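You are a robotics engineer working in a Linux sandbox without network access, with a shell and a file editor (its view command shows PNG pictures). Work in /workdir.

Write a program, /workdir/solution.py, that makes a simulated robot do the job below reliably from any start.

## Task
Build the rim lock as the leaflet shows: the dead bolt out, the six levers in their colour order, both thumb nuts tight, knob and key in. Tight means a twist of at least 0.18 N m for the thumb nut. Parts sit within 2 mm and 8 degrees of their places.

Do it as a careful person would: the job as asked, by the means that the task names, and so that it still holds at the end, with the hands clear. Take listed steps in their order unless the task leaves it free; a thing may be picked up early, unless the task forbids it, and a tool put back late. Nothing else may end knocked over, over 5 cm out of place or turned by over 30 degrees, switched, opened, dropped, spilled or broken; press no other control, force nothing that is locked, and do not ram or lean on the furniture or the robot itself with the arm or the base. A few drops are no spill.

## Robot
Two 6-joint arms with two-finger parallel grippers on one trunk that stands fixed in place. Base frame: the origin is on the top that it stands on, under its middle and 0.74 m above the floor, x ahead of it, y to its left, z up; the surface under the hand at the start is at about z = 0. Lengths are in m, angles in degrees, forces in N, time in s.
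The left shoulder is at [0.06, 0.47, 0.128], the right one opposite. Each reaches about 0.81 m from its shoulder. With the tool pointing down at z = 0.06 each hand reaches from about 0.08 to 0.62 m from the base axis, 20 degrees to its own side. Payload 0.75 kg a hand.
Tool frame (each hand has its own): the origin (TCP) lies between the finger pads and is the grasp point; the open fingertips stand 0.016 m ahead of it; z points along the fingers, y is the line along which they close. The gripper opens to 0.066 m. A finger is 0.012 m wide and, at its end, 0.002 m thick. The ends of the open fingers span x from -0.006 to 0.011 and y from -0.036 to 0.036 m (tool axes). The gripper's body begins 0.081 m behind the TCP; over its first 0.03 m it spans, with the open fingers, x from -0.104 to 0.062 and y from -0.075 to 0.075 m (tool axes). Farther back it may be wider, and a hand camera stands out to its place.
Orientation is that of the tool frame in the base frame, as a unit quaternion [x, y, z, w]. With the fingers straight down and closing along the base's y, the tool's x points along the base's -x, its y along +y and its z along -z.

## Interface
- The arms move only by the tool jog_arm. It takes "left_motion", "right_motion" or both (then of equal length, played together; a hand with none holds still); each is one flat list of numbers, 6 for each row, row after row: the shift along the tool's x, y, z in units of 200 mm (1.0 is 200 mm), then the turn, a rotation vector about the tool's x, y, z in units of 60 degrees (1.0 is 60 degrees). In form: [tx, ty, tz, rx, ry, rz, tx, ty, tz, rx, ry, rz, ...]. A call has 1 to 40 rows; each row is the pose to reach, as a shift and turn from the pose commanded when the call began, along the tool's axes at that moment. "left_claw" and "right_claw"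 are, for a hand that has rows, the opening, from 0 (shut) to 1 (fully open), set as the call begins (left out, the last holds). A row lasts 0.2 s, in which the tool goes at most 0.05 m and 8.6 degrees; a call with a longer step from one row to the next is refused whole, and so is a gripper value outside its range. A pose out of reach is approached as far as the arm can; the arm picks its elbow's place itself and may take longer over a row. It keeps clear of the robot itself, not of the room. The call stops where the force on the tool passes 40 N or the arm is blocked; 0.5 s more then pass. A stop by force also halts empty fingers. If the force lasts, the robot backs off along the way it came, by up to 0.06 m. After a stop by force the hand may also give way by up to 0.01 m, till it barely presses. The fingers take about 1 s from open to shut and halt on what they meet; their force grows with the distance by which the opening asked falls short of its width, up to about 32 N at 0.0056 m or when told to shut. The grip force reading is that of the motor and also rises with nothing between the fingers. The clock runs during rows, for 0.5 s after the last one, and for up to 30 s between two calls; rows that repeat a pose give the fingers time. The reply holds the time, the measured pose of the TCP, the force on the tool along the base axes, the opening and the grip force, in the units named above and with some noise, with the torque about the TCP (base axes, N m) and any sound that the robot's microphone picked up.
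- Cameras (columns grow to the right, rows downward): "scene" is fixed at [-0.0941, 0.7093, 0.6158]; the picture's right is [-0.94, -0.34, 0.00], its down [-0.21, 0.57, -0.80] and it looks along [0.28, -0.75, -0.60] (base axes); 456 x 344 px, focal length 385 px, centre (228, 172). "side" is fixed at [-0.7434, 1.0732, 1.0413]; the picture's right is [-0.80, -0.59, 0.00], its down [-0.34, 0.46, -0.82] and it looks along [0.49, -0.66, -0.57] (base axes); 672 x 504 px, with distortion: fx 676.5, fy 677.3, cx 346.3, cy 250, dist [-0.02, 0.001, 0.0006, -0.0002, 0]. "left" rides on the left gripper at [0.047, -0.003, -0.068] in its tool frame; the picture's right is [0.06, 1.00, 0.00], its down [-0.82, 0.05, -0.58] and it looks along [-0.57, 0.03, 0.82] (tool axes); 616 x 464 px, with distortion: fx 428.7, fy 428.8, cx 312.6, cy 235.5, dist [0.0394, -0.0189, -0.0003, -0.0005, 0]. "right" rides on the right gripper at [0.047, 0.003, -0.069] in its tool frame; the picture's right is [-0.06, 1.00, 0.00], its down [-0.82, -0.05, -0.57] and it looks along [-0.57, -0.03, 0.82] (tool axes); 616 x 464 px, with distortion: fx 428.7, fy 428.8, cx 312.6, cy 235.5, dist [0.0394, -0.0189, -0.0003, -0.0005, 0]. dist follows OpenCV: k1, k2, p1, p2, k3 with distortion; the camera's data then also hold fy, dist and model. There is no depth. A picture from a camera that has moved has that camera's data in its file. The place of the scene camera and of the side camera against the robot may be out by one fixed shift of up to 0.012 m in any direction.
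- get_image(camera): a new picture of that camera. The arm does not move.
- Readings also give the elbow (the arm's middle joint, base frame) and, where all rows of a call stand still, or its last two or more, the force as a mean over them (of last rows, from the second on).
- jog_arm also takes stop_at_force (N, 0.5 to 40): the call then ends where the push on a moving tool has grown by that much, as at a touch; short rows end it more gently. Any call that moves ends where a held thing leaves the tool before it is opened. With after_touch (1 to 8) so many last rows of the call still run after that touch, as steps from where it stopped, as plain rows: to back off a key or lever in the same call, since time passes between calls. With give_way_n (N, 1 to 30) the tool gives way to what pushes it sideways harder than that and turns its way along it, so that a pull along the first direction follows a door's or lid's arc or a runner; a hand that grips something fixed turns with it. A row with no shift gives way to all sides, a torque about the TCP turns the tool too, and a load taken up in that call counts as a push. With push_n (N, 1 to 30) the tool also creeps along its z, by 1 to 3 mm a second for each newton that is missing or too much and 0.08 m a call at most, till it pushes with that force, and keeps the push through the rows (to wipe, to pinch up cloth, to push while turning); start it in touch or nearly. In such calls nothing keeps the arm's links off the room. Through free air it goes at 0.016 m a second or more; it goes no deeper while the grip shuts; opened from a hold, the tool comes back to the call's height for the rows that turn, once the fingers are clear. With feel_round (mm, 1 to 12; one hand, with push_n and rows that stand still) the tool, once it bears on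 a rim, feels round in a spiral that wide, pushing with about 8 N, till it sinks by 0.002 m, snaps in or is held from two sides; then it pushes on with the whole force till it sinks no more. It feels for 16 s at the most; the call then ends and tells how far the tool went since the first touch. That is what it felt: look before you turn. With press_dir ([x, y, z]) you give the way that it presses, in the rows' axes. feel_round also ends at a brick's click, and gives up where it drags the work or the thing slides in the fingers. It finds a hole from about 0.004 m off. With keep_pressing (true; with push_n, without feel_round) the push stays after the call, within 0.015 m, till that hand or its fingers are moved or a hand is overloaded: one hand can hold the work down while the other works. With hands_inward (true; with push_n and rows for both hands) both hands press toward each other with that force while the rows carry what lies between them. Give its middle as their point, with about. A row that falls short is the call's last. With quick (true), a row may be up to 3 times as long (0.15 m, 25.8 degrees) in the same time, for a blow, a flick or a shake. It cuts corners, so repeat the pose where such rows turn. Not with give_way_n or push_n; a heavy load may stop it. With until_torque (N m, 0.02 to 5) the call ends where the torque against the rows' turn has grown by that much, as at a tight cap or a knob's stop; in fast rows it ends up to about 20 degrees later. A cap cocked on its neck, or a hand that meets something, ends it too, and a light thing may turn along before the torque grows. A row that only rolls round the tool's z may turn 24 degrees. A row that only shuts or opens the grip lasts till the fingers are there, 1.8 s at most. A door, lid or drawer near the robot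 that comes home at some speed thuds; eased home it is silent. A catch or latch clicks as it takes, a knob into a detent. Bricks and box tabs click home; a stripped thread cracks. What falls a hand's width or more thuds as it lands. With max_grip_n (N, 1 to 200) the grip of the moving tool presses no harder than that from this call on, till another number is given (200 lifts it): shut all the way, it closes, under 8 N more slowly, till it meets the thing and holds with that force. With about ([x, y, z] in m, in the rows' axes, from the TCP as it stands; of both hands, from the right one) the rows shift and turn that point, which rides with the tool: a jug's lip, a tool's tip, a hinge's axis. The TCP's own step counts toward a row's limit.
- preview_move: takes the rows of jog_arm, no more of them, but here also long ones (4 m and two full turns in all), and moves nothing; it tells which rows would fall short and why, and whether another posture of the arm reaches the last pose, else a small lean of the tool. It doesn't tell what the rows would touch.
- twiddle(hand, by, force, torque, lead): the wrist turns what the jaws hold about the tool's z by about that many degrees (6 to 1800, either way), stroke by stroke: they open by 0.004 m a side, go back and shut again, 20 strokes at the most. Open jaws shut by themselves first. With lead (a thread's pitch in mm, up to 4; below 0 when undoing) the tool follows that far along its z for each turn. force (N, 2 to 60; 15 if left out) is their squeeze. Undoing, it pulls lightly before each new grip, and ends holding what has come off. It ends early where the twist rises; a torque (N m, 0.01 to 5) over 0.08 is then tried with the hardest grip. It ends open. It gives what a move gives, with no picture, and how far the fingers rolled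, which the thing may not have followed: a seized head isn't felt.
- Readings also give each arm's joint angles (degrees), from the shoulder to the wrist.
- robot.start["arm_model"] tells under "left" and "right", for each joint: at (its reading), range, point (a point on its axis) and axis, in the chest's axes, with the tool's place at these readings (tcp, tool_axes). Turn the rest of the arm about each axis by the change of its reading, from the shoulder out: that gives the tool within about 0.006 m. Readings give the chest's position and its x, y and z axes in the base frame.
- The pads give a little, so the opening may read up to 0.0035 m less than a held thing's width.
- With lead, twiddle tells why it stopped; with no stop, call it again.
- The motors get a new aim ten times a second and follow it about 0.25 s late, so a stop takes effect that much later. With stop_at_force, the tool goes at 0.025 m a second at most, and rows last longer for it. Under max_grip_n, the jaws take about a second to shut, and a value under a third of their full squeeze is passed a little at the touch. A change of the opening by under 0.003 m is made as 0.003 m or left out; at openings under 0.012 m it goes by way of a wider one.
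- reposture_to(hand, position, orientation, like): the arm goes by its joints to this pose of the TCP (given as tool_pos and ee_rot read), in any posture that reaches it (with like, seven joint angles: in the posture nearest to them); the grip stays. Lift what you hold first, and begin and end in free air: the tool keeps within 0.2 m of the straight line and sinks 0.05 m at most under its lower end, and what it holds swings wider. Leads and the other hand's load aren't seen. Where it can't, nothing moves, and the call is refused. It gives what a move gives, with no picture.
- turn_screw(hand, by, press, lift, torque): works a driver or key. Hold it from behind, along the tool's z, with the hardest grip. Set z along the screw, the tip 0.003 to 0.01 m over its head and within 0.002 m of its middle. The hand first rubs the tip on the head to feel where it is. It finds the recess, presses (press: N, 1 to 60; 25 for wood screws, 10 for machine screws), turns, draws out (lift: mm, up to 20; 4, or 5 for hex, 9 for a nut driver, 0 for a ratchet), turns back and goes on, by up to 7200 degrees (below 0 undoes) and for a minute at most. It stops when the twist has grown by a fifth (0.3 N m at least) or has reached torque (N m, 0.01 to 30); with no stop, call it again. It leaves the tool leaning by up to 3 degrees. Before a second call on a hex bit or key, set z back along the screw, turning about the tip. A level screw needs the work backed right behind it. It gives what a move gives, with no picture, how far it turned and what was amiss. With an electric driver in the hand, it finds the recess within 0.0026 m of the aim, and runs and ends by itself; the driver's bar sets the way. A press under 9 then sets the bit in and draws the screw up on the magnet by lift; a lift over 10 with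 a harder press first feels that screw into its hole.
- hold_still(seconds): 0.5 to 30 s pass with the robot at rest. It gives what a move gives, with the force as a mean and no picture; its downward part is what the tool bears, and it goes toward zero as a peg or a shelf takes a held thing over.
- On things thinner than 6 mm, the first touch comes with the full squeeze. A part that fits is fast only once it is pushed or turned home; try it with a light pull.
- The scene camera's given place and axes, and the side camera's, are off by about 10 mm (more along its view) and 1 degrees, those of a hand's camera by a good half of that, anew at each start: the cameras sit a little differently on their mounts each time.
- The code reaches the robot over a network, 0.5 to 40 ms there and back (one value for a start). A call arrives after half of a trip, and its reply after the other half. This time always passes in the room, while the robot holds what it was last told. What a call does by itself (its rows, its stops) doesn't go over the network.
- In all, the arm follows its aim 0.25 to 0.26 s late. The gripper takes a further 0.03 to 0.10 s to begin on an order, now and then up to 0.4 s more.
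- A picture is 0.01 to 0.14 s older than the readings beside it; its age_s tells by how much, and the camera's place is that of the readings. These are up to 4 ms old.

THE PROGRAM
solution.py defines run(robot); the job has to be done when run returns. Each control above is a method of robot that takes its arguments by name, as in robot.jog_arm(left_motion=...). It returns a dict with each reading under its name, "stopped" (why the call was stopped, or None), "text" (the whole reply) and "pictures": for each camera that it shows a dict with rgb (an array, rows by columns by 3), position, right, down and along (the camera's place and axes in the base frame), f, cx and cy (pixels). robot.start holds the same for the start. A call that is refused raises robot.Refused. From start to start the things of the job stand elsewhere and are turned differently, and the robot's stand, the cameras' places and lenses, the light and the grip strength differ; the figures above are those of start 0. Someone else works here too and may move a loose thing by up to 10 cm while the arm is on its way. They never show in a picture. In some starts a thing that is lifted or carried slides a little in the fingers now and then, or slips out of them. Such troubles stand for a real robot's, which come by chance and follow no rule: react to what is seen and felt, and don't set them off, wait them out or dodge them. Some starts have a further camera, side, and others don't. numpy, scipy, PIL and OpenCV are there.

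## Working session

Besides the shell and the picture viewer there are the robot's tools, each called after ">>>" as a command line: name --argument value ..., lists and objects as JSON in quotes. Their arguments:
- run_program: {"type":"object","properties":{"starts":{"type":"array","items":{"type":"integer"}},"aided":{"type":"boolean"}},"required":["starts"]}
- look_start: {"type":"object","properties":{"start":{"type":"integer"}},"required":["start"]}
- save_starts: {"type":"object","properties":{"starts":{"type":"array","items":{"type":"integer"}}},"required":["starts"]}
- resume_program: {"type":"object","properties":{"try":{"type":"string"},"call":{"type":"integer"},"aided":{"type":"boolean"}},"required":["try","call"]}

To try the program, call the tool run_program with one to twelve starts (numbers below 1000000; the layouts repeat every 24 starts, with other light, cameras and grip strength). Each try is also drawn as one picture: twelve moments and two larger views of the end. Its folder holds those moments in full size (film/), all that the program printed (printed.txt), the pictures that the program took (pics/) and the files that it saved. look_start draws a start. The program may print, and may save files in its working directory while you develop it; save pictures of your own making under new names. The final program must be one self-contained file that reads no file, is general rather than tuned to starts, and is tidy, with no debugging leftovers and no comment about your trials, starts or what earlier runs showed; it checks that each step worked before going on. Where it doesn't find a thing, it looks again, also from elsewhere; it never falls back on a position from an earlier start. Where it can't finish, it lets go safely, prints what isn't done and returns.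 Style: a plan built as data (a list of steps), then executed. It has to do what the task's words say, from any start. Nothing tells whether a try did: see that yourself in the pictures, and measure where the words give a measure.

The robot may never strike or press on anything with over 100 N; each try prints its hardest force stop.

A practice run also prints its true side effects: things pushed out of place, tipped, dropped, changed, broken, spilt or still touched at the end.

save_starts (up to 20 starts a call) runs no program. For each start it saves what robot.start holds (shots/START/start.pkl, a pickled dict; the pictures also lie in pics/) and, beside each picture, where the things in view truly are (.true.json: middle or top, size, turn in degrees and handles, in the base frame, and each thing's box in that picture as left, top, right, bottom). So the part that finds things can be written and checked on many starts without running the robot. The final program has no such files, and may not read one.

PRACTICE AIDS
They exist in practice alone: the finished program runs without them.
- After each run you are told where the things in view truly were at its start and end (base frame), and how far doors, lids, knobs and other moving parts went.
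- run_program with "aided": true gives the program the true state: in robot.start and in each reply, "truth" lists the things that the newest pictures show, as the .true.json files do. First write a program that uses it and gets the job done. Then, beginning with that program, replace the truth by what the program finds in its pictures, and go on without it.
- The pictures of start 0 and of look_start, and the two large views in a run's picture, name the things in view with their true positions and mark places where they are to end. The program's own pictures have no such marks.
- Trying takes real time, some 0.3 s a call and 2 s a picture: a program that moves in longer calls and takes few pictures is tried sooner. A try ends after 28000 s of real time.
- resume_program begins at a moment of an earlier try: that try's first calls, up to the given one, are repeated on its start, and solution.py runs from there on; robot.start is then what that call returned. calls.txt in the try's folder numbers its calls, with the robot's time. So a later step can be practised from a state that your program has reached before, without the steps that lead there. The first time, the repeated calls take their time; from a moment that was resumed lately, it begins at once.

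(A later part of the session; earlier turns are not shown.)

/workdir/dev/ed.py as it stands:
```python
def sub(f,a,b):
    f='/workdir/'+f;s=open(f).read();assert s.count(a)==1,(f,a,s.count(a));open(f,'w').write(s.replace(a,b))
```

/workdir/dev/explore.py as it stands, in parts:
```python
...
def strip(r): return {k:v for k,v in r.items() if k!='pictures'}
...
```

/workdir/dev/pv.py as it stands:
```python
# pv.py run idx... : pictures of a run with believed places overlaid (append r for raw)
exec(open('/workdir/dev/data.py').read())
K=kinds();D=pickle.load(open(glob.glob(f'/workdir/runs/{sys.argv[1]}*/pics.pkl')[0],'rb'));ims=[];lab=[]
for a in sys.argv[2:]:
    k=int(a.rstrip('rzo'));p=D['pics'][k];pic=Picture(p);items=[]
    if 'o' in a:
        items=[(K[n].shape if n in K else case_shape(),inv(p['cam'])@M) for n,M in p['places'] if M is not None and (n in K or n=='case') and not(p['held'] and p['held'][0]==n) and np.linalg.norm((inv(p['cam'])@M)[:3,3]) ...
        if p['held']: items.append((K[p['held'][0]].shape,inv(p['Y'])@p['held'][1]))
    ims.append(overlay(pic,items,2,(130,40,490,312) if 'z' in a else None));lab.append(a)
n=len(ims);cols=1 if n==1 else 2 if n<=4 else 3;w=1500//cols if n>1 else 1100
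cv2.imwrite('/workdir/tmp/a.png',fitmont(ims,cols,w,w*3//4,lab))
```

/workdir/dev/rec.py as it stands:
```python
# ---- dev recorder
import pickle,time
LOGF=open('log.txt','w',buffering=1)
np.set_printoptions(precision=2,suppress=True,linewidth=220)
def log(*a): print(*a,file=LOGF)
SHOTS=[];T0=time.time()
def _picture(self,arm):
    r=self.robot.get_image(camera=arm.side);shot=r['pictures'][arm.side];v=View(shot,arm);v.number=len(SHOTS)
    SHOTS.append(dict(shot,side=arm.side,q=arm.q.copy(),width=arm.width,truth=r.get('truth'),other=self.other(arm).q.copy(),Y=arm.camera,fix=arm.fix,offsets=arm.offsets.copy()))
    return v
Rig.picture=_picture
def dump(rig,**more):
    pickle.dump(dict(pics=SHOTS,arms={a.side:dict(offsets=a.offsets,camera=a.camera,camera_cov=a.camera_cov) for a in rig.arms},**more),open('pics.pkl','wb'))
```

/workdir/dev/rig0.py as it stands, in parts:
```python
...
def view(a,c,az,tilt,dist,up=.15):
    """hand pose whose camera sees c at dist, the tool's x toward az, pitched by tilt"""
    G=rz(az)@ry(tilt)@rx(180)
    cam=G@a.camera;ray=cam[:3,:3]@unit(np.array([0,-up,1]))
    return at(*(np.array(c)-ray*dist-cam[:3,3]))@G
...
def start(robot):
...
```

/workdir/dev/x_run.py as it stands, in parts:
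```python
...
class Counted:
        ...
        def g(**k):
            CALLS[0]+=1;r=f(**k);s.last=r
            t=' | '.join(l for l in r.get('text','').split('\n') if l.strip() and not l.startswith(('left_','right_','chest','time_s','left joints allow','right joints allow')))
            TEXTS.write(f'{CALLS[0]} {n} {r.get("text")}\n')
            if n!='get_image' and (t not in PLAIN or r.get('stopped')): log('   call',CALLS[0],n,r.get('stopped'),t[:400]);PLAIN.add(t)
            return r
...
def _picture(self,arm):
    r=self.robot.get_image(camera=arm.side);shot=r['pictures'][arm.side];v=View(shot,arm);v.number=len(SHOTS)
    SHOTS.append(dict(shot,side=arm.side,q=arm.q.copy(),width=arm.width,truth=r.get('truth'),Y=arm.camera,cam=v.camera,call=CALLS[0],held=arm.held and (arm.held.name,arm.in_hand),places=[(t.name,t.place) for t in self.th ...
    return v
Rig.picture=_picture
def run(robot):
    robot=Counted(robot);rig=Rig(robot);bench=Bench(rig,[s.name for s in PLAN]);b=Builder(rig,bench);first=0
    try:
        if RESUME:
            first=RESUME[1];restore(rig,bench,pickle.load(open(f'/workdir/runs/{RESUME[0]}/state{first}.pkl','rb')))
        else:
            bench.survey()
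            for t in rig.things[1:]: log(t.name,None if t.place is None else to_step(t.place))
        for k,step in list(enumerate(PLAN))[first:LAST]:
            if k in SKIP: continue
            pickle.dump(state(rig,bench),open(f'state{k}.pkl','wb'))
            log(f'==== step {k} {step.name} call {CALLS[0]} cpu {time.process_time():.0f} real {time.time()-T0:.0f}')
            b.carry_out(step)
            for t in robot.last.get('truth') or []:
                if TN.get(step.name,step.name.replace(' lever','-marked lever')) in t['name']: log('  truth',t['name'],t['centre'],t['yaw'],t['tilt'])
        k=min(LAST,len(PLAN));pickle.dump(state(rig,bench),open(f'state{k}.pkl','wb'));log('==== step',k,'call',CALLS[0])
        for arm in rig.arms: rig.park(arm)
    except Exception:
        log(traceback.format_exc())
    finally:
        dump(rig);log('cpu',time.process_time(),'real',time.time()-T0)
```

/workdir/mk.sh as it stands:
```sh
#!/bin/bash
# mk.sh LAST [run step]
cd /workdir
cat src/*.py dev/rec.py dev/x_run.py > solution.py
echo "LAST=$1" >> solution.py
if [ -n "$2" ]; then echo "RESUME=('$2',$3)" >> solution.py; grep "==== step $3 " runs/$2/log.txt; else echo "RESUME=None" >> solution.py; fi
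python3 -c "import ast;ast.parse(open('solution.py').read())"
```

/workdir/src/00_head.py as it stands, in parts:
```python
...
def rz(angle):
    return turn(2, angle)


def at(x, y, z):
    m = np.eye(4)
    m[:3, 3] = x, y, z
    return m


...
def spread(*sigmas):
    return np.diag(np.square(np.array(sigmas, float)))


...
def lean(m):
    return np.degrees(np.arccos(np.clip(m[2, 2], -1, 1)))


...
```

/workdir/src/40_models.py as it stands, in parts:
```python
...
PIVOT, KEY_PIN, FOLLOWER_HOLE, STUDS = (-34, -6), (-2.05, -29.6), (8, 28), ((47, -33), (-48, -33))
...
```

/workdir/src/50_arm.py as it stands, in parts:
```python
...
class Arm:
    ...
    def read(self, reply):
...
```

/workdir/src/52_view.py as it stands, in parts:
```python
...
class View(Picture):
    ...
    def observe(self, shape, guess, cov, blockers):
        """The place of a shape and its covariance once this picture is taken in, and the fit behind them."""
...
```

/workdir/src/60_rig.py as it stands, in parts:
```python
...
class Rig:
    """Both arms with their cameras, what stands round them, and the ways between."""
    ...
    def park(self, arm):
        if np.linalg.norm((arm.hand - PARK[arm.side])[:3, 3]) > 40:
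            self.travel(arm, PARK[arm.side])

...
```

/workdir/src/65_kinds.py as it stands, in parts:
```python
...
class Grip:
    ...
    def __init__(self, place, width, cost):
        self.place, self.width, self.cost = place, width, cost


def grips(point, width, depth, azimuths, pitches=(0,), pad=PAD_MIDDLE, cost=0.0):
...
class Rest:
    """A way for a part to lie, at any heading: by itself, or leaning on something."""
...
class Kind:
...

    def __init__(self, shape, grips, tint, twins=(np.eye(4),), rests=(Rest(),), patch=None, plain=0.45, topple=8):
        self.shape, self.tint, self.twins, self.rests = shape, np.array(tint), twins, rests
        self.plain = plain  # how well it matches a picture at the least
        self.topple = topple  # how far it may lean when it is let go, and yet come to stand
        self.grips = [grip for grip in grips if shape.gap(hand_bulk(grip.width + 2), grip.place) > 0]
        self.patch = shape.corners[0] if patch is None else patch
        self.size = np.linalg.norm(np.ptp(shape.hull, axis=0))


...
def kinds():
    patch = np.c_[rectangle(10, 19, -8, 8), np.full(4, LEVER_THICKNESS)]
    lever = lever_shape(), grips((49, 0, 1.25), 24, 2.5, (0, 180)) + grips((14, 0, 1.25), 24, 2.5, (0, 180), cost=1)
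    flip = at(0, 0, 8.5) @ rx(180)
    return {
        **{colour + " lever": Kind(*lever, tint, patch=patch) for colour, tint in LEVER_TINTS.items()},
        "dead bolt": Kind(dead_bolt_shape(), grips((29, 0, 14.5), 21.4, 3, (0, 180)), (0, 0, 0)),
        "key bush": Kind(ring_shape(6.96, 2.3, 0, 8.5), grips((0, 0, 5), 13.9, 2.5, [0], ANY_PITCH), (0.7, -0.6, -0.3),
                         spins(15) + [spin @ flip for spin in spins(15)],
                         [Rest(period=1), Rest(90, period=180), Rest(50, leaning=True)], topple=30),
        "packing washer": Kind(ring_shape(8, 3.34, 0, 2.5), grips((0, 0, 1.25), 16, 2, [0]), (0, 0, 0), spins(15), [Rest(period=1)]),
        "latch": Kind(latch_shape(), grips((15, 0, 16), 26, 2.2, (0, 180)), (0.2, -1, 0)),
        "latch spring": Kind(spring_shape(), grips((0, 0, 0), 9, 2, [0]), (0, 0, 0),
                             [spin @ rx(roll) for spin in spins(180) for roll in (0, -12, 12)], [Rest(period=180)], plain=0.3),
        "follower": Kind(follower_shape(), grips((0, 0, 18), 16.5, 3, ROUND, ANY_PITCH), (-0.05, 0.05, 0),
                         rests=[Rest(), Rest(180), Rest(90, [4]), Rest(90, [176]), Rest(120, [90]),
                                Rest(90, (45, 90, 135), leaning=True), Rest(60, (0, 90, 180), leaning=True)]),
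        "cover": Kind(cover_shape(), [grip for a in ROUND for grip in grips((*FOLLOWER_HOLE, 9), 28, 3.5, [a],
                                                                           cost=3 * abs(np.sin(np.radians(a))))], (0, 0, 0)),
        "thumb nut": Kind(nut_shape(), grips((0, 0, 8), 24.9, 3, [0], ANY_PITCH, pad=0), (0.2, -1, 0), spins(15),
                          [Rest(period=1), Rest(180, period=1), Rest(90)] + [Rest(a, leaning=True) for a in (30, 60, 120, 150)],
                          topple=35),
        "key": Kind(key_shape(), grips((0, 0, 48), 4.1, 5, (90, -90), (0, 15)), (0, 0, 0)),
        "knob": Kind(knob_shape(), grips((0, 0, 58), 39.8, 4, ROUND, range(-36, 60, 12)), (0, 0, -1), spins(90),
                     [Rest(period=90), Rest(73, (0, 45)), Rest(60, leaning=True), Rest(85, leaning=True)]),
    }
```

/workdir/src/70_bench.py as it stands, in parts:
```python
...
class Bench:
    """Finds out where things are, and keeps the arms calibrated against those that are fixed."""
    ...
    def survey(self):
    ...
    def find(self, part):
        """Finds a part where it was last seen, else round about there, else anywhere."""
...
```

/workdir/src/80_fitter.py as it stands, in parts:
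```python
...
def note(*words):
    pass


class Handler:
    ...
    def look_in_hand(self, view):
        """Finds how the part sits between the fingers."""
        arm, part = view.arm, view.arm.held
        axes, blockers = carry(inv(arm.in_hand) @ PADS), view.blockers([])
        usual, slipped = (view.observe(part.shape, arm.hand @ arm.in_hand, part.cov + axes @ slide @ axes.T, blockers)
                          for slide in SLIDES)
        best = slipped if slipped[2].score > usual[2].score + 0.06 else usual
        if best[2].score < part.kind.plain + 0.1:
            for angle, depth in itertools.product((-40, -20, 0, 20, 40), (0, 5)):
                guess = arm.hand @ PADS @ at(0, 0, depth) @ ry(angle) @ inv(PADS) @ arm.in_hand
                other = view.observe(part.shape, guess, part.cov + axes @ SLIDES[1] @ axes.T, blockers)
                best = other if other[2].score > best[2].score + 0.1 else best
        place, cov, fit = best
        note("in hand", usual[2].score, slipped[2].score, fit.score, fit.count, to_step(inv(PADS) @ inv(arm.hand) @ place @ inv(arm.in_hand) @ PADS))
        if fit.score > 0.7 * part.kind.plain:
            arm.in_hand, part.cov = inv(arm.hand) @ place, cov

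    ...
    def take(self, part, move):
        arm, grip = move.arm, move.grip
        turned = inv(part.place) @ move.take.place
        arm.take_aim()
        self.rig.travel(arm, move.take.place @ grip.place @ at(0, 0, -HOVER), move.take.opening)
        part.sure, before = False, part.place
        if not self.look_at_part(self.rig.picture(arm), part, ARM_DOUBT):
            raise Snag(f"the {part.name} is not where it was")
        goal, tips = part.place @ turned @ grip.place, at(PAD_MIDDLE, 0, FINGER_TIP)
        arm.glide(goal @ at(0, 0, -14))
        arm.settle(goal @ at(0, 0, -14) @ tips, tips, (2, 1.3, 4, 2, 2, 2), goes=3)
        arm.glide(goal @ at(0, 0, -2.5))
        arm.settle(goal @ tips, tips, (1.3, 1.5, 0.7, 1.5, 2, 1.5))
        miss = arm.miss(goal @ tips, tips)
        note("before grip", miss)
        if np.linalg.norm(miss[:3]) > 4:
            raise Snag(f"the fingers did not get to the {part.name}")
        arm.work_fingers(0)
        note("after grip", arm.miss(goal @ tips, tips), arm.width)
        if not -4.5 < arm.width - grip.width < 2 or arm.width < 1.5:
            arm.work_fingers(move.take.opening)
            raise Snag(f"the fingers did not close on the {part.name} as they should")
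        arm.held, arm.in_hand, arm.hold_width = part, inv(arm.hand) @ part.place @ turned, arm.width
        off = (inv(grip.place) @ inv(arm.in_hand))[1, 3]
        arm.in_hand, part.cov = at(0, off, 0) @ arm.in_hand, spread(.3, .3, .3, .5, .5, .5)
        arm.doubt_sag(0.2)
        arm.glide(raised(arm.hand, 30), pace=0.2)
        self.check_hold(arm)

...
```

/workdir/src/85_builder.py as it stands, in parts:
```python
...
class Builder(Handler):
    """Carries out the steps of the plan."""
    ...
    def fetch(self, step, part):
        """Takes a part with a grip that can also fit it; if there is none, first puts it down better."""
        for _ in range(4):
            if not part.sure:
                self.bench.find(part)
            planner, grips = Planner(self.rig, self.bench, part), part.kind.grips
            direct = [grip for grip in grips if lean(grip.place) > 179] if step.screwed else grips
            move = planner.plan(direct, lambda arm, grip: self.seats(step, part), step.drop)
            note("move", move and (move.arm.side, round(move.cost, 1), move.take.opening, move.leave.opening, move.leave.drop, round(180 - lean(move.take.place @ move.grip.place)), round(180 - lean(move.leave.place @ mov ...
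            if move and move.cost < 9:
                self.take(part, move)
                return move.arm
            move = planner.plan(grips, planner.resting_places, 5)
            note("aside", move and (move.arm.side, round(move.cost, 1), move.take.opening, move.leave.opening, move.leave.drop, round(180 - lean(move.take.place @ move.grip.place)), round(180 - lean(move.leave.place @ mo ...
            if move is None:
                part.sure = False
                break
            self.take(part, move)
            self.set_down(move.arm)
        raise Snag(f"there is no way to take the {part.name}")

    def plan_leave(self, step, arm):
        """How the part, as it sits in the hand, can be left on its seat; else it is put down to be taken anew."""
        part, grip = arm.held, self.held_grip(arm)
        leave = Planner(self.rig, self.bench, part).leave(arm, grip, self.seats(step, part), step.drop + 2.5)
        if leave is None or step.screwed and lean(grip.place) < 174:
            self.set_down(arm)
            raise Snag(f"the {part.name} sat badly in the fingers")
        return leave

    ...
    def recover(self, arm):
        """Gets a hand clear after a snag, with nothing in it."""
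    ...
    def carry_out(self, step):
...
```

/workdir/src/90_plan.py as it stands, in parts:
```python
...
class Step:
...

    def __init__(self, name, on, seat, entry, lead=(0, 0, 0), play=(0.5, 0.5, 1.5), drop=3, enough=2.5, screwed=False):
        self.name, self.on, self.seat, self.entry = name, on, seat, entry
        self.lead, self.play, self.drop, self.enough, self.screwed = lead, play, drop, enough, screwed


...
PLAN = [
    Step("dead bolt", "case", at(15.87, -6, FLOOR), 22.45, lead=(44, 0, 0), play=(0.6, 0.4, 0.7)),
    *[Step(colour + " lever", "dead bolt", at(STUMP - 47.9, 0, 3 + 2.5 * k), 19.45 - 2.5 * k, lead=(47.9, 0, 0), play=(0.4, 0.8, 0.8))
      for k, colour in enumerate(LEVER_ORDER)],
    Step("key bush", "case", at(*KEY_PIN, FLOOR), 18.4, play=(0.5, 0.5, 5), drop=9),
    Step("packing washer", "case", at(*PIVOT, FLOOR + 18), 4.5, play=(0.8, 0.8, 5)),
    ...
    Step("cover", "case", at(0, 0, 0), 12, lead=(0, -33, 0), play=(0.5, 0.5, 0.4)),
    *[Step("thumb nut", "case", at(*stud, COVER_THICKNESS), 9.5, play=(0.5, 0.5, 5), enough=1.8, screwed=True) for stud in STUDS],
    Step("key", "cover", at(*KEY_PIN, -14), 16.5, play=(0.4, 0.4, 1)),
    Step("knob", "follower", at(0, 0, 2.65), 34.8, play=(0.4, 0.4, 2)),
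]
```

View /workdir/tmp/a.png

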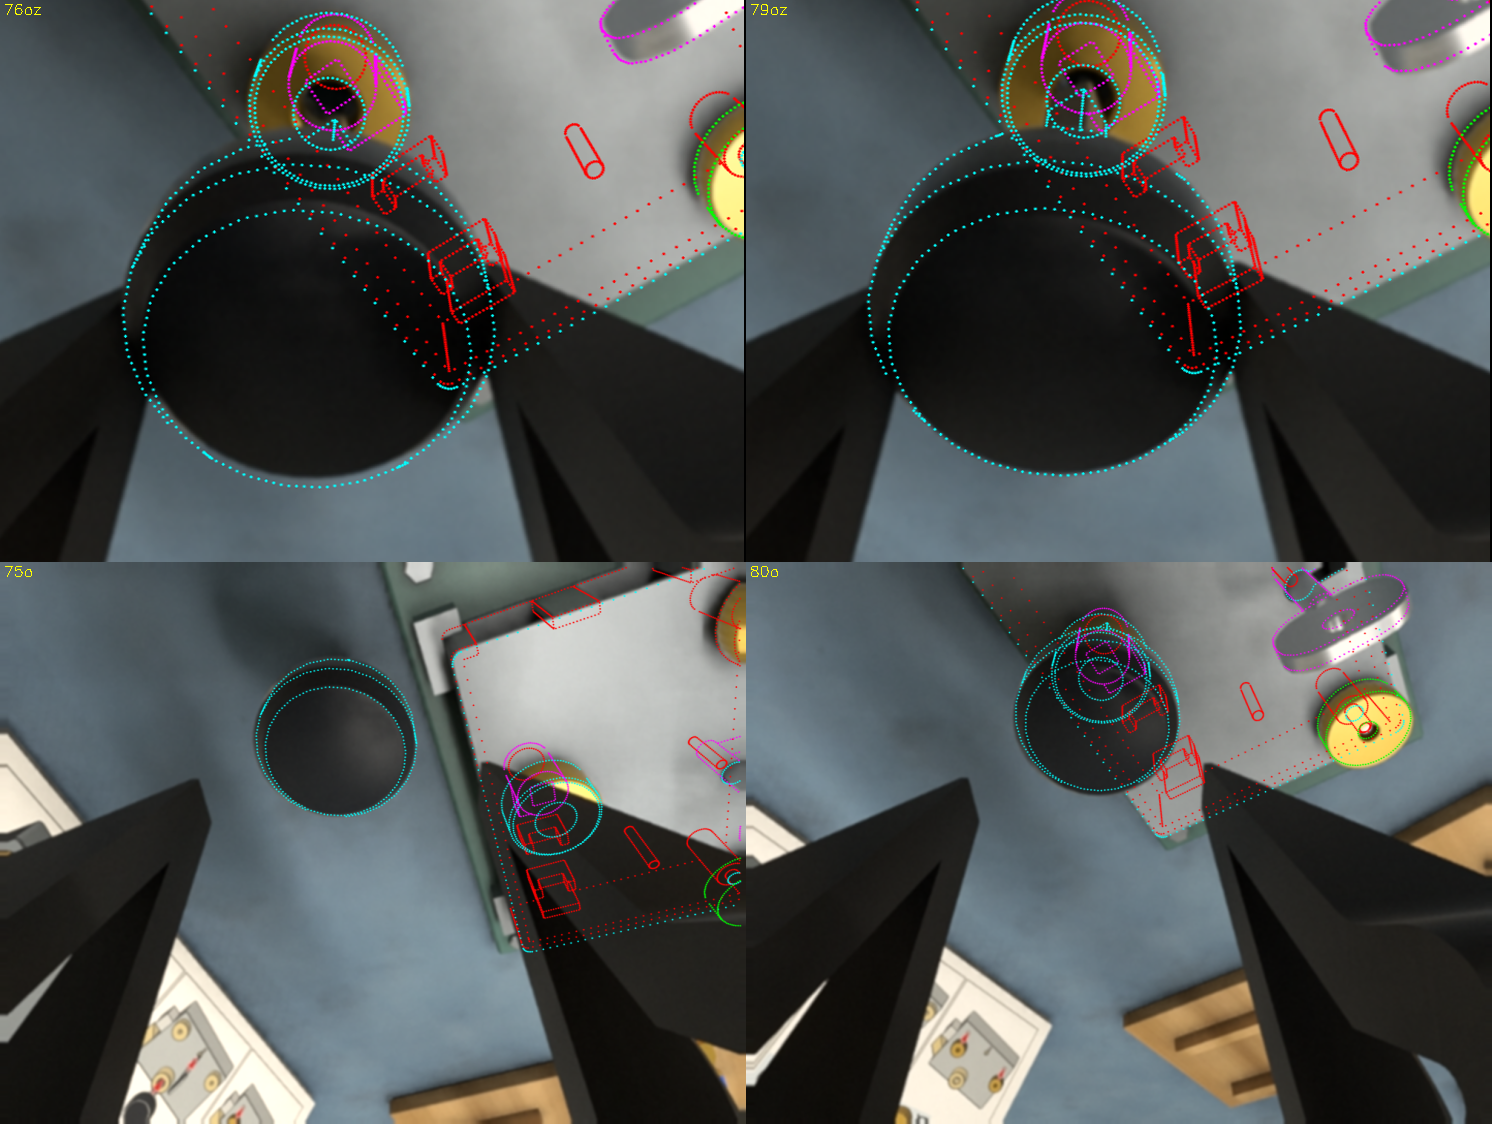

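```bash
cd /workdir && python3 - <<'E'
exec(open('dev/ed.py').read())
sub('src/65_kinds.py','''        self.place, self.width, self.cost = place, width, cost
''','''        self.place, self.width, self.cost = place, width, cost
        self.pitch = np.degrees(np.arctan2(-place[2, 0], -place[2, 2]))  # of the part's foot toward the camera
''')
sub('src/65_kinds.py','''patch=None, plain=0.45, topple=8):
        self.shape, self.tint, self.twins, self.rests = shape, np.array(tint), twins, rests
''','''patch=None, plain=0.45, topple=8, blind=()):
        self.shape, self.tint, self.twins, self.rests = shape, np.array(tint), twins, rests
        self.blind = blind  # turns that hardly show from above
''')
sub('src/65_kinds.py','''Rest(85, leaning=True)]),''','''Rest(85, leaning=True)],
                     blind=[rz(angle) for angle in (-30, -15, 15, 30, 45)]),''')
sub('src/80_fitter.py','''        place, cov, fit = best
        note("in hand"''','''        if part.kind.blind:
            doubt = best[1] + spread(.3, .3, .3, .5, .5, 6)
            best = max((view.observe(part.shape, best[0] @ spin, doubt, blockers) for spin in (np.eye(4), *part.kind.blind)),
                       key=lambda option: option[2].score)
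        place, cov, fit = best
        note("in hand"''')
sub('src/85_builder.py','''direct = [grip for grip in grips if lean(grip.place) > 179] if step.screwed else grips''','''direct = [grip for grip in grips if step.allows(grip)]''')
sub('src/85_builder.py','''if leave is None or step.screwed and lean(grip.place) < 174:''','''if leave is None or not step.allows(grip, 5):''')
sub('src/90_plan.py','''drop=3, enough=2.5, screwed=False):''','''drop=3, enough=2.5,
                 pitches=(-90, 90), screwed=False):''')
sub('src/90_plan.py','''        self.lead, self.play, self.drop, self.enough, self.screwed = lead, play, drop, enough, screwed
''','''        self.lead, self.play, self.drop, self.enough = lead, play, drop, enough
        self.pitches, self.screwed = pitches, screwed

    def allows(self, grip, slack=1):
        return self.pitches[0] - slack < grip.pitch < self.pitches[1] + slack
''')
sub('src/90_plan.py','''enough=1.8, screwed=True) for stud in STUDS],''','''enough=1.8, pitches=(0, 0), screwed=True)
      for stud in STUDS],''')
sub('src/90_plan.py','''at(0, 0, 2.65), 34.8, play=(0.4, 0.4, 2)),''','''at(0, 0, 3.2), 34.3, play=(0.4, 0.4, 3), pitches=(20, 60)),''')
sub('src/80_fitter.py','part.sure, before = False, part.place','part.sure = False')
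s=open('src/85_builder.py').read().rstrip('\n')+'''

    def withdraw(self):
        """Leaves both hands empty and clear of the work, as far as they can be."""
        for arm, _ in itertools.product(self.rig.arms, range(2)):
            try:
                if self.snagged:
                    self.recover(arm)
                self.rig.park(arm)
            except (Snag, Lost) as trouble:
                print(f"The {arm.side} hand could not withdraw: {trouble}")
                self.snagged = True


'''
open('src/85_builder.py','w').write(s)
open('src/95_run.py','w').write('''

def run(robot):
    rig = Rig(robot)
    bench = Bench(rig, [step.name for step in PLAN])
    builder, left = Builder(rig, bench), list(PLAN)
    try:
        bench.survey()
        while left:
            builder.carry_out(left[0])
            left.pop(0)
        print("The lock is built.")
    except (Snag, Lost) as trouble:
        print(f"Stopped: {trouble}. Not done: {', '.join(step.name for step in left)}.")
        builder.snagged = True
    builder.withdraw()
''')
# dev: no pixels in the pickle
sub('dev/x_run.py',"SHOTS.append(dict(shot,side","SHOTS.append(dict(shot,rgb=None,side")
sub('dev/x_run.py',"        for arm in rig.arms: rig.park(arm)\n    except Exception:\n        log(traceback.format_exc())\n    finally:\n        dump(rig);","    except Exception:\n        log(traceback.format_exc());b.snagged=True\n    finally:\n        dump(rig);b.withdraw();")
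s=open('dev/pv.py').read()
s=s.replace("K=kinds();D=pickle.load(open(glob.glob(f'/workdir/runs/{sys.argv[1]}*/pics.pkl')[0],'rb'));","K=kinds();D=load(sys.argv[1]);").replace("p=D['pics'][k];","p=D[k];")
open('dev/pv.py','w').write(s)
open('dev/data.py','a').write('''
class load:
    """pictures of a run: load('022_start0')[k]"""
    def __init__(s,name):
        s.dir=glob.glob(f'/workdir/runs/{name}*')[0];s.D=pickle.load(open(s.dir+'/pics.pkl','rb'));s.pics=s.D['pics']
        s.files=sorted([f for f in glob.glob(s.dir+'/pics/*.png')],key=lambda f:int(os.path.basename(f).split('_')[0]))
        s.files=[f for f in s.files if not os.path.basename(f).startswith('000_')]
    def __getitem__(s,k):
        p=s.pics[k]
        if p['rgb'] is None:
            for f in s.files:
                if f.endswith(p['side']+'.png') and np.allclose(json.load(open(f[:-3]+'json'))['position'],p['position'],atol=2e-5) and abs(json.load(open(f[:-3]+'json')).get('age_s',0)-p['age_s'])<1e-6:
                    p['rgb']=cv2.imread(f)[:,:,::-1].copy();break
        return p
''')
E
cat runs/021_start0/pics/568_right.json | tr -d ' \n' | head -c 700; python3 - <<'E'
exec(open('/workdir/dev/data.py').read())
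D=load('021');p=D.pics[70];r=p['rgb'];p['rgb']=None;print(p['position'],p['age_s']);print((D[70]['rgb']==r).all(),len(D.files),len(D.pics))
K=kinds()
for n in ('knob','thumb nut','follower','key'): print(n,sorted({round(g.pitch) for g in K[n].grips}))
E
```

```text
{"position":[0.1908,-0.0665,0.186],"right":[-0.8885,0.4567,-0.044],"down":[0.3305,0.7036,0.629],"along":[0.3183,0.5443,-0.7761],"f":428.7,"cx":312.6,"cy":235.5,"fy":428.8,"dist":[0.0394,-0.0189,-0.0003,-0.0005,0],"model":"radial","age_s":0.046}[ 0.12 -0.23  0.18] 0.034
True 81 81
knob [-36, -24, -12, 0, 12, 24, 36, 48]
thumb nut [-180, -170, -160, -150, -140, -130, -120, -110, -100, -90, -80, -70, -60, -50, -40, -30, -20, -10, 0, 10, 20, 30, 40, 50, 60, 70, 80, 90, 100, 110, 120, 130, 140, 150, 160, 170]
follower [-180, -170, -160, -150, -140, -130, -120, -110, -100, -90, -80, -70, -60, -50, -40, -30, -20, -10, 0, 10, 20, 30, 40, 50, 60, 70, 80, 90, 100, 110, 120, 130, 140, 150, 160, 170]
key [0, 15]
```

```bash
cd /workdir && ./mk.sh 17 && cat > dev/sm.py <<'E'
# sm.py RUN [start...] : one line per step
import sys,glob,re
for d in sorted(glob.glob(f'/workdir/runs/{sys.argv[1]}_start*'),key=lambda d:int(d.split('start')[-1])):
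    if len(sys.argv)>2 and d.split('start')[-1] not in sys.argv[2:]: continue
    try: L=open(d+'/log.txt').read()
    except OSError: print(d,'no log');continue
    parts=L.split('==== step ');out=[]
    for p in parts[1:]:
        h=p.split('\n')[0].split();k=h[0]
        if h[1]=='call': out.append('END');continue
        goes=p.count('] over ');st=len(re.findall(r'lower [234]',p));asd=p.count('] aside');sn=re.findall(r'SNAG (.*)',p)
        out.append(k+(f'g{goes}' if goes!=1 else '')+(f's{st}' if st else '')+(f'a{asd}' if asd else '')+''.join(f'<{re.sub("the |[a-z]+ lever ","",x)[:44]}>' for x in sn))
    tb=L[L.find('Traceback'):].strip().split('\n') if 'Traceback' in L else []
    print(d.split('/')[-1],' '.join(out),'|',(tb[-2][:150] if len(tb)>1 else ''),re.sub(r'\.\d+','',L.strip().split('\n')[-1])[:80])
E
```

```text
(no output)
```

>>> run_program --starts '[0,1,4,6,13,16]' --aided true

```text
start 0: the program ran to its end; ended at 1100 s after 658 calls; force stops 0; side effects: none; picture: runs/022_start0/film.png
truly, at the start (base frame, m): dead bolt middle [0.041, -0.192, 0.031], turned -94.0 degrees; red-marked lever middle [0.099, 0.195, 0.021], turned -79.0 degrees; white-marked lever middle [0.024, 0.28, 0.021], turned -79.0 degrees; blue-marked lever middle [0.156, 0.206, 0.021], turned -79.0 degrees; black-marked lever middle [0.081, 0.291, 0.021], turned -79.0 degrees; green-marked lever middle [0.042, 0.184, 0.021], turned -79.0 degrees; purple-marked lever middle [0.137, 0.302, 0.021], turned -79.0 degrees; key bush middle [0.262, -0.268, 0.017], turned 88.0 degrees; latch bolt middle [0.097, -0.197, 0.029], turned -94.0 degrees; knob follower middle [0.132, -0.358, 0.012], turned 155.0 degrees; latch spring middle [0.035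, -0.298, 0.016], turned 176.0 degrees; rim lock cover middle [0.276, 0.269, 0.03], turned -86.0 degrees; door knob middle [0.263, -0.068, 0.034], turned -87.0 degrees; pipe key middle [0.157, -0.23, 0.042], turned -94.0 degrees; thumb nut middle [0.239, -0.138, 0.007], turned 15.0 degrees; thumb nut middle [0.194, -0.426, 0.007], turned -40.0 degrees
truly, at the end (base frame, m): dead bolt middle [0.177, -0.025, 0.022], turned -90.0 degrees; red-marked lever middle [0.18, 0.004, 0.015], turned -89.0 degrees; white-marked lever middle [0.179, 0.004, 0.018], turned -93.0 degrees; blue-marked lever middle [0.18, 0.004, 0.02], turned -91.0 degrees; black-marked lever middle [0.179, 0.004, 0.022], turned -92.0 degrees; green-marked lever middle [0.18, 0.005, 0.025], turned -91.0 degrees; purple-marked lever middle [0.18, 0.005, 0.027], turned -90.0 degrees; key bush middle [0.153, -0.008, 0.016], turned 72.0 degrees; latch bolt middle [0.21, -0.041, 0.02], turned -90.0 degrees; knob follower middle [0.211, -0.015, 0.021], turned -92.0 degrees; latch spring middle [0.212, 0.02, 0.023], turned 180.0 degrees; rim lock cover middle [0.183, -0.01, 0.041], turned -90.0 degrees; door knob middle [0.263, -0.068, 0.034], turned -87.0 degrees; pipe key middle [0.157, -0.23, 0.042], turned -94.0 degrees; thumb nut middle [0.15, -0.057, 0.042], turned 29.0 degrees; thumb nut middle [0.194, -0.426, 0.007], turned -40.0 degrees
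thumb nut: the thumb nut does not sit right

start 1: the program ran to its end; ended at 915 s after 550 calls; force stops 0; side effects: none; picture: runs/022_start1/film.png
truly, at the start (base frame, m): dead bolt middle [0.043, -0.191, 0.031], turned -94.0 degrees; red-marked lever middle [0.062, 0.211, 0.021], turned -91.0 degrees; white-marked lever middle [0.006, 0.31, 0.021], turned -91.0 degrees; blue-marked lever middle [0.12, 0.209, 0.021], turned -91.0 degrees; black-marked lever middle [0.064, 0.309, 0.021], turned -91.0 degrees; green-marked lever middle [0.004, 0.212, 0.021], turned -91.0 degrees; purple-marked lever middle [0.122, 0.307, 0.021], turned -91.0 degrees; packing washer middle [0.155, -0.295, 0.022], turned -94.0 degrees; key bush middle [0.37, -0.261, 0.005], turned 47.0 degrees; latch bolt middle [0.099, -0.195, 0.029], turned -94.0 degrees; knob follower middle [0.189, -0.377, 0.012], turned 152.0 degrees; latch spring middle [0.037, -0.297, 0.016], turned 176.0 degrees; rim lock cover middle [0.286, 0.214, 0.03], turned -109.0 degrees; door knob middle [0.092, -0.323, 0.025], turned 143.0 degrees; pipe key middle [0.159, -0.228, 0.042], turned -94.0 degrees; thumb nut middle [0.418, -0.254, 0.007], turned 127.0 degrees
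truly, at the end (base frame, m): dead bolt middle [0.177, -0.026, 0.022], turned -90.0 degrees; red-marked lever middle [0.179, 0.004, 0.015], turned -88.0 degrees; white-marked lever middle [0.179, 0.004, 0.018], turned -88.0 degrees; blue-marked lever middle [0.179, 0.004, 0.02], turned -88.0 degrees; black-marked lever middle [0.178, 0.004, 0.022], turned -91.0 degrees; green-marked lever middle [0.179, 0.004, 0.025], turned -90.0 degrees; purple-marked lever middle [0.178, 0.004, 0.027], turned -91.0 degrees; packing washer middle [0.177, 0.024, 0.03], turned -87.0 degrees; key bush middle [0.152, -0.008, 0.016], turned -140.0 degrees; latch bolt middle [0.211, -0.039, 0.02], turned -90.0 degrees; knob follower middle [0.211, -0.014, 0.021], turned -90.0 degrees; latch spring middle [0.21, 0.02, 0.023], turned 0.0 degrees; rim lock cover middle [0.182, -0.011, 0.041], turned -90.0 degrees; door knob middle [0.092, -0.323, 0.025], turned 143.0 degrees; pipe key middle [0.159, -0.228, 0.042], turned -94.0 degrees; thumb nut middle [0.418, -0.254, 0.007], turned 127.0 degrees
thumb nut: the nut does not show between the fingers
thumb nut: there is no way to take the thumb nut

start 4: the program ran to its end; ended at 512 s after 317 calls; force stops 0; side effects: none; picture: runs/022_start4/film.png
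truly, at the start (base frame, m): dead bolt middle [0.03, -0.191, 0.031], turned -93.0 degrees; red-marked lever middle [0.115, 0.219, 0.021], turned -88.0 degrees; white-marked lever middle [0.053, 0.315, 0.021], turned -88.0 degrees; blue-marked lever middle [0.172, 0.221, 0.021], turned -88.0 degrees; black-marked lever middle [0.111, 0.317, 0.021], turned -88.0 degrees; green-marked lever middle [0.057, 0.217, 0.021], turned -88.0 degrees; purple-marked lever middle [0.169, 0.319, 0.021], turned -88.0 degrees; packing washer middle [0.143, -0.295, 0.022], turned -93.0 degrees; key bush middle [0.261, -0.334, 0.007], turned 177.0 degrees; latch bolt middle [0.086, -0.195, 0.029], turned -93.0 degrees; knob follower middle [0.287, -0.394, 0.012], turned 94.0 degrees; latch spring middle [0.025, -0.297, 0.016], turned 177.0 degrees; rim lock cover middle [0.292, 0.216, 0.03], turned -90.0 degrees; door knob middle [0.204, -0.234, 0.034], turned 15.0 degrees; pipe key middle [0.146, -0.228, 0.042], turned -93.0 degrees; thumb nut middle [0.22, -0.428, 0.007], turned 68.0 degrees
truly, at the end (base frame, m): dead bolt middle [0.176, -0.025, 0.022], turned -90.0 degrees; red-marked lever middle [0.179, 0.005, 0.015], turned -89.0 degrees; blue-marked lever middle [0.179, 0.005, 0.02], turned -89.0 degrees; black-marked lever middle [0.179, 0.005, 0.022], turned -90.0 degrees; green-marked lever middle [0.179, 0.005, 0.025], turned -90.0 degrees; purple-marked lever middle [0.179, 0.005, 0.027], turned -91.0 degrees; packing washer middle [0.143, -0.295, 0.022], turned -93.0 degrees; key bush middle [0.261, -0.334, 0.007], turned 177.0 degrees; latch bolt middle [0.086, -0.195, 0.029], turned -93.0 degrees; knob follower middle [0.287, -0.394, 0.012], turned 94.0 degrees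; latch spring middle [0.025, -0.297, 0.017], turned 177.0 degrees; rim lock cover middle [0.292, 0.216, 0.03], turned -90.0 degrees; door knob middle [0.204, -0.234, 0.034], turned 15.0 degrees; pipe key middle [0.146, -0.228, 0.042], turned -93.0 degrees; thumb nut middle [0.22, -0.428, 0.007], turned 68.0 degrees; thumb nut middle [0.323, -0.093, 0.007], turned -91.0 degrees
key bush: there is no way to take the key bush
key bush: there is no way to take the key bush
key bush: there is no way to take the key bush
key bush: there is no way to take the key bush
key bush: there is no way to take the key bush
key bush: there is no way to take the key bush

start 6: the program ran to its end; ended at 680 s after 409 calls; force stops 0; side effects: none; picture: runs/022_start6/film.png
truly, at the start (base frame, m): dead bolt middle [0.032, -0.2, 0.031], turned -89.0 degrees; red-marked lever middle [0.082, 0.199, 0.021], turned -102.0 degrees; white-marked lever middle [0.046, 0.307, 0.021], turned -102.0 degrees; blue-marked lever middle [0.139, 0.187, 0.021], turned -102.0 degrees; black-marked lever middle [0.103, 0.295, 0.021], turned -102.0 degrees; green-marked lever middle [0.025, 0.211, 0.021], turned -102.0 degrees; purple-marked lever middle [0.16, 0.283, 0.021], turned -102.0 degrees; packing washer middle [0.151, -0.296, 0.022], turned -89.0 degrees; key bush middle [0.314, 0.034, 0.005], turned -163.0 degrees; latch bolt middle [0.088, -0.2, 0.029], turned -89.0 degrees; knob follower middle [0.171, -0.373, 0.008], turned -177.0 degrees; latch spring middle [0.033, -0.306, 0.016], turned -179.0 degrees; rim lock cover middle [0.293, 0.213, 0.03], turned -73.0 degrees; door knob middle [0.36, -0.302, 0.034], turned 119.0 degrees; pipe key middle [0.15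, -0.229, 0.042], turned -89.0 degrees; thumb nut middle [0.262, -0.011, 0.007], turned -114.0 degrees
truly, at the end (base frame, m): dead bolt middle [0.177, -0.025, 0.022], turned -90.0 degrees; red-marked lever middle [0.178, 0.005, 0.015], turned -92.0 degrees; white-marked lever middle [0.178, 0.005, 0.018], turned -92.0 degrees; blue-marked lever middle [0.18, 0.005, 0.02], turned -89.0 degrees; black-marked lever middle [0.18, 0.006, 0.022], turned -89.0 degrees; green-marked lever middle [0.18, 0.006, 0.025], turned -89.0 degrees; purple-marked lever middle [0.179, 0.005, 0.027], turned -90.0 degrees; packing washer middle [0.177, 0.025, 0.03], turned -72.0 degrees; key bush middle [0.153, -0.007, 0.016], turned -115.0 degrees; latch bolt middle [0.211, -0.04, 0.02], turned -90.0 degrees; knob follower middle [0.171, -0.373, 0.008], turned -177.0 degrees; latch spring middle [0.211, 0.019, 0.024], turned 180.0 degrees; rim lock cover middle [0.293, 0.213, 0.03], turned -73.0 degrees; door knob middle [0.36, -0.302, 0.034], turned 119.0 degrees; pipe key middle [0.15, -0.229, 0.042], turned -89.0 degrees; thumb nut middle [0.262, -0.011, 0.007], turned -114.0 degrees
latch: the latch sat badly in the fingers
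follower: there is no way to take the follower
follower: there is no way to take the follower
follower: there is no way to take the follower
follower: there is no way to take the follower
follower: there is no way to take the follower
follower: there is no way to take the follower

start 13: the program ran to its end; ended at 473 s after 258 calls; force stops 0; side effects: none; picture: runs/022_start13/film.png
truly, at the start (base frame, m): dead bolt middle [0.062, -0.213, 0.031], turned -89.0 degrees; red-marked lever middle [0.079, 0.197, 0.021], turned -96.0 degrees; white-marked lever middle [0.032, 0.3, 0.021], turned -96.0 degrees; blue-marked lever middle [0.137, 0.19, 0.021], turned -96.0 degrees; black-marked lever middle [0.09, 0.294, 0.021], turned -96.0 degrees; green-marked lever middle [0.022, 0.203, 0.021], turned -96.0 degrees; purple-marked lever middle [0.148, 0.288, 0.021], turned -96.0 degrees; packing washer middle [0.181, -0.308, 0.022], turned -89.0 degrees; key bush middle [-0.024, -0.255, 0.005], turned 68.0 degrees; latch bolt middle [0.118, -0.213, 0.029], turned -89.0 degrees; knob follower middle [0.335, -0.207, 0.012], turned -56.0 degrees; latch spring middle [0.063, -0.319, 0.016], turned -179.0 degrees; rim lock cover middle [0.306, 0.23, 0.03], turned -81.0 degrees; door knob middle [0.345, -0.333, 0.034], turned -11.0 degrees; pipe key middle [0.18, -0.241, 0.042], turned -89.0 degrees; thumb nut middle [0.299, -0.107, 0.007], turned -164.0 degrees
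truly, at the end (base frame, m): dead bolt middle [0.177, -0.026, 0.022], turned -90.0 degrees; red-marked lever middle [0.179, 0.005, 0.015], turned -90.0 degrees; white-marked lever middle [0.18, 0.004, 0.027], turned -88.0 degrees; blue-marked lever middle [0.137, 0.19, 0.021], turned -96.0 degrees; black-marked lever middle [0.09, 0.294, 0.021], turned -96.0 degrees; green-marked lever middle [0.022, 0.203, 0.021], turned -96.0 degrees; purple-marked lever middle [0.148, 0.288, 0.021], turned -96.0 degrees; packing washer middle [0.181, -0.308, 0.022], turned -89.0 degrees; key bush middle [-0.024, -0.255, 0.005], turned 68.0 degrees; latch bolt middle [0.118, -0.213, 0.029], turned -89.0 degrees; knob follower middle [0.335, -0.207, 0.012], turned -56.0 degrees; latch spring middle [0.063, -0.319, 0.017], turned -179.0 degrees; rim lock cover middle [0.306, 0.23, 0.03], turned -81.0 degrees; door knob middle [0.345, -0.333, 0.034], turned -11.0 degrees; pipe key middle [0.18, -0.241, 0.042], turned -89.0 degrees; thumb nut middle [0.299, -0.107, 0.007], turned -164.0 degrees
white lever: the white lever slipped

start 16: the program ran to its end; ended at 795 s after 430 calls; force stops 0; side effects: none; picture: runs/022_start16/film.png
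truly, at the start (base frame, m): dead bolt middle [0.234, 0.192, 0.031], turned 89.0 degrees; red-marked lever middle [0.213, -0.17, 0.021], turned 95.0 degrees; white-marked lever middle [0.28, -0.262, 0.021], turned 95.0 degrees; blue-marked lever middle [0.156, -0.175, 0.021], turned 95.0 degrees; black-marked lever middle [0.222, -0.268, 0.021], turned 95.0 degrees; green-marked lever middle [0.271, -0.165, 0.021], turned 95.0 degrees; purple-marked lever middle [0.165, -0.273, 0.021], turned 95.0 degrees; packing washer middle [0.117, 0.29, 0.022], turned 89.0 degrees; key bush middle [0.306, 0.244, 0.005], turned 166.0 degrees; latch bolt middle [0.178, 0.193, 0.029], turned 89.0 degrees; knob follower middle [0.038, 0.356, 0.012], turned -179.0 degrees; rim lock cover middle [0.016, -0.249, 0.03], turned 80.0 degrees; pipe key middle [0.116, 0.223, 0.042], turned 89.0 degrees; thumb nut middle [0.15, 0.371, 0.007], turned 24.0 degrees; thumb nut middle [0.017, 0.133, 0.019], turned -169.0 degrees; lever board middle [0.219, -0.209, 0.011], turned 95.0 degrees
truly, at the end (base frame, m): dead bolt middle [0.123, 0.025, 0.022], turned 90.0 degrees; red-marked lever middle [0.12, -0.005, 0.015], turned 91.0 degrees; white-marked lever middle [0.12, -0.005, 0.018], turned 91.0 degrees; blue-marked lever middle [0.12, -0.005, 0.02], turned 91.0 degrees; black-marked lever middle [0.12, -0.005, 0.022], turned 91.0 degrees; green-marked lever middle [0.121, -0.005, 0.025], turned 89.0 degrees; purple-marked lever middle [0.121, -0.005, 0.027], turned 90.0 degrees; packing washer middle [0.123, -0.024, 0.03], turned 69.0 degrees; key bush middle [0.147, 0.008, 0.016], turned -154.0 degrees; latch bolt middle [0.237, 0.053, 0.009], turned -173.0 degrees; knob follower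 middle [0.038, 0.356, 0.012], turned -179.0 degrees; rim lock cover middle [0.016, -0.249, 0.03], turned 80.0 degrees; door knob middle [0.022, -0.091, 0.034], turned 56.0 degrees; pipe key middle [0.116, 0.223, 0.042], turned 89.0 degrees; thumb nut middle [0.15, 0.371, 0.007], turned 24.0 degrees; thumb nut middle [0.017, 0.133, 0.019], turned -169.0 degrees
latch: the arm was stopped: stopped in row 8 (left hand): the held thing left the tool; the commanded pose is now the measured one
```

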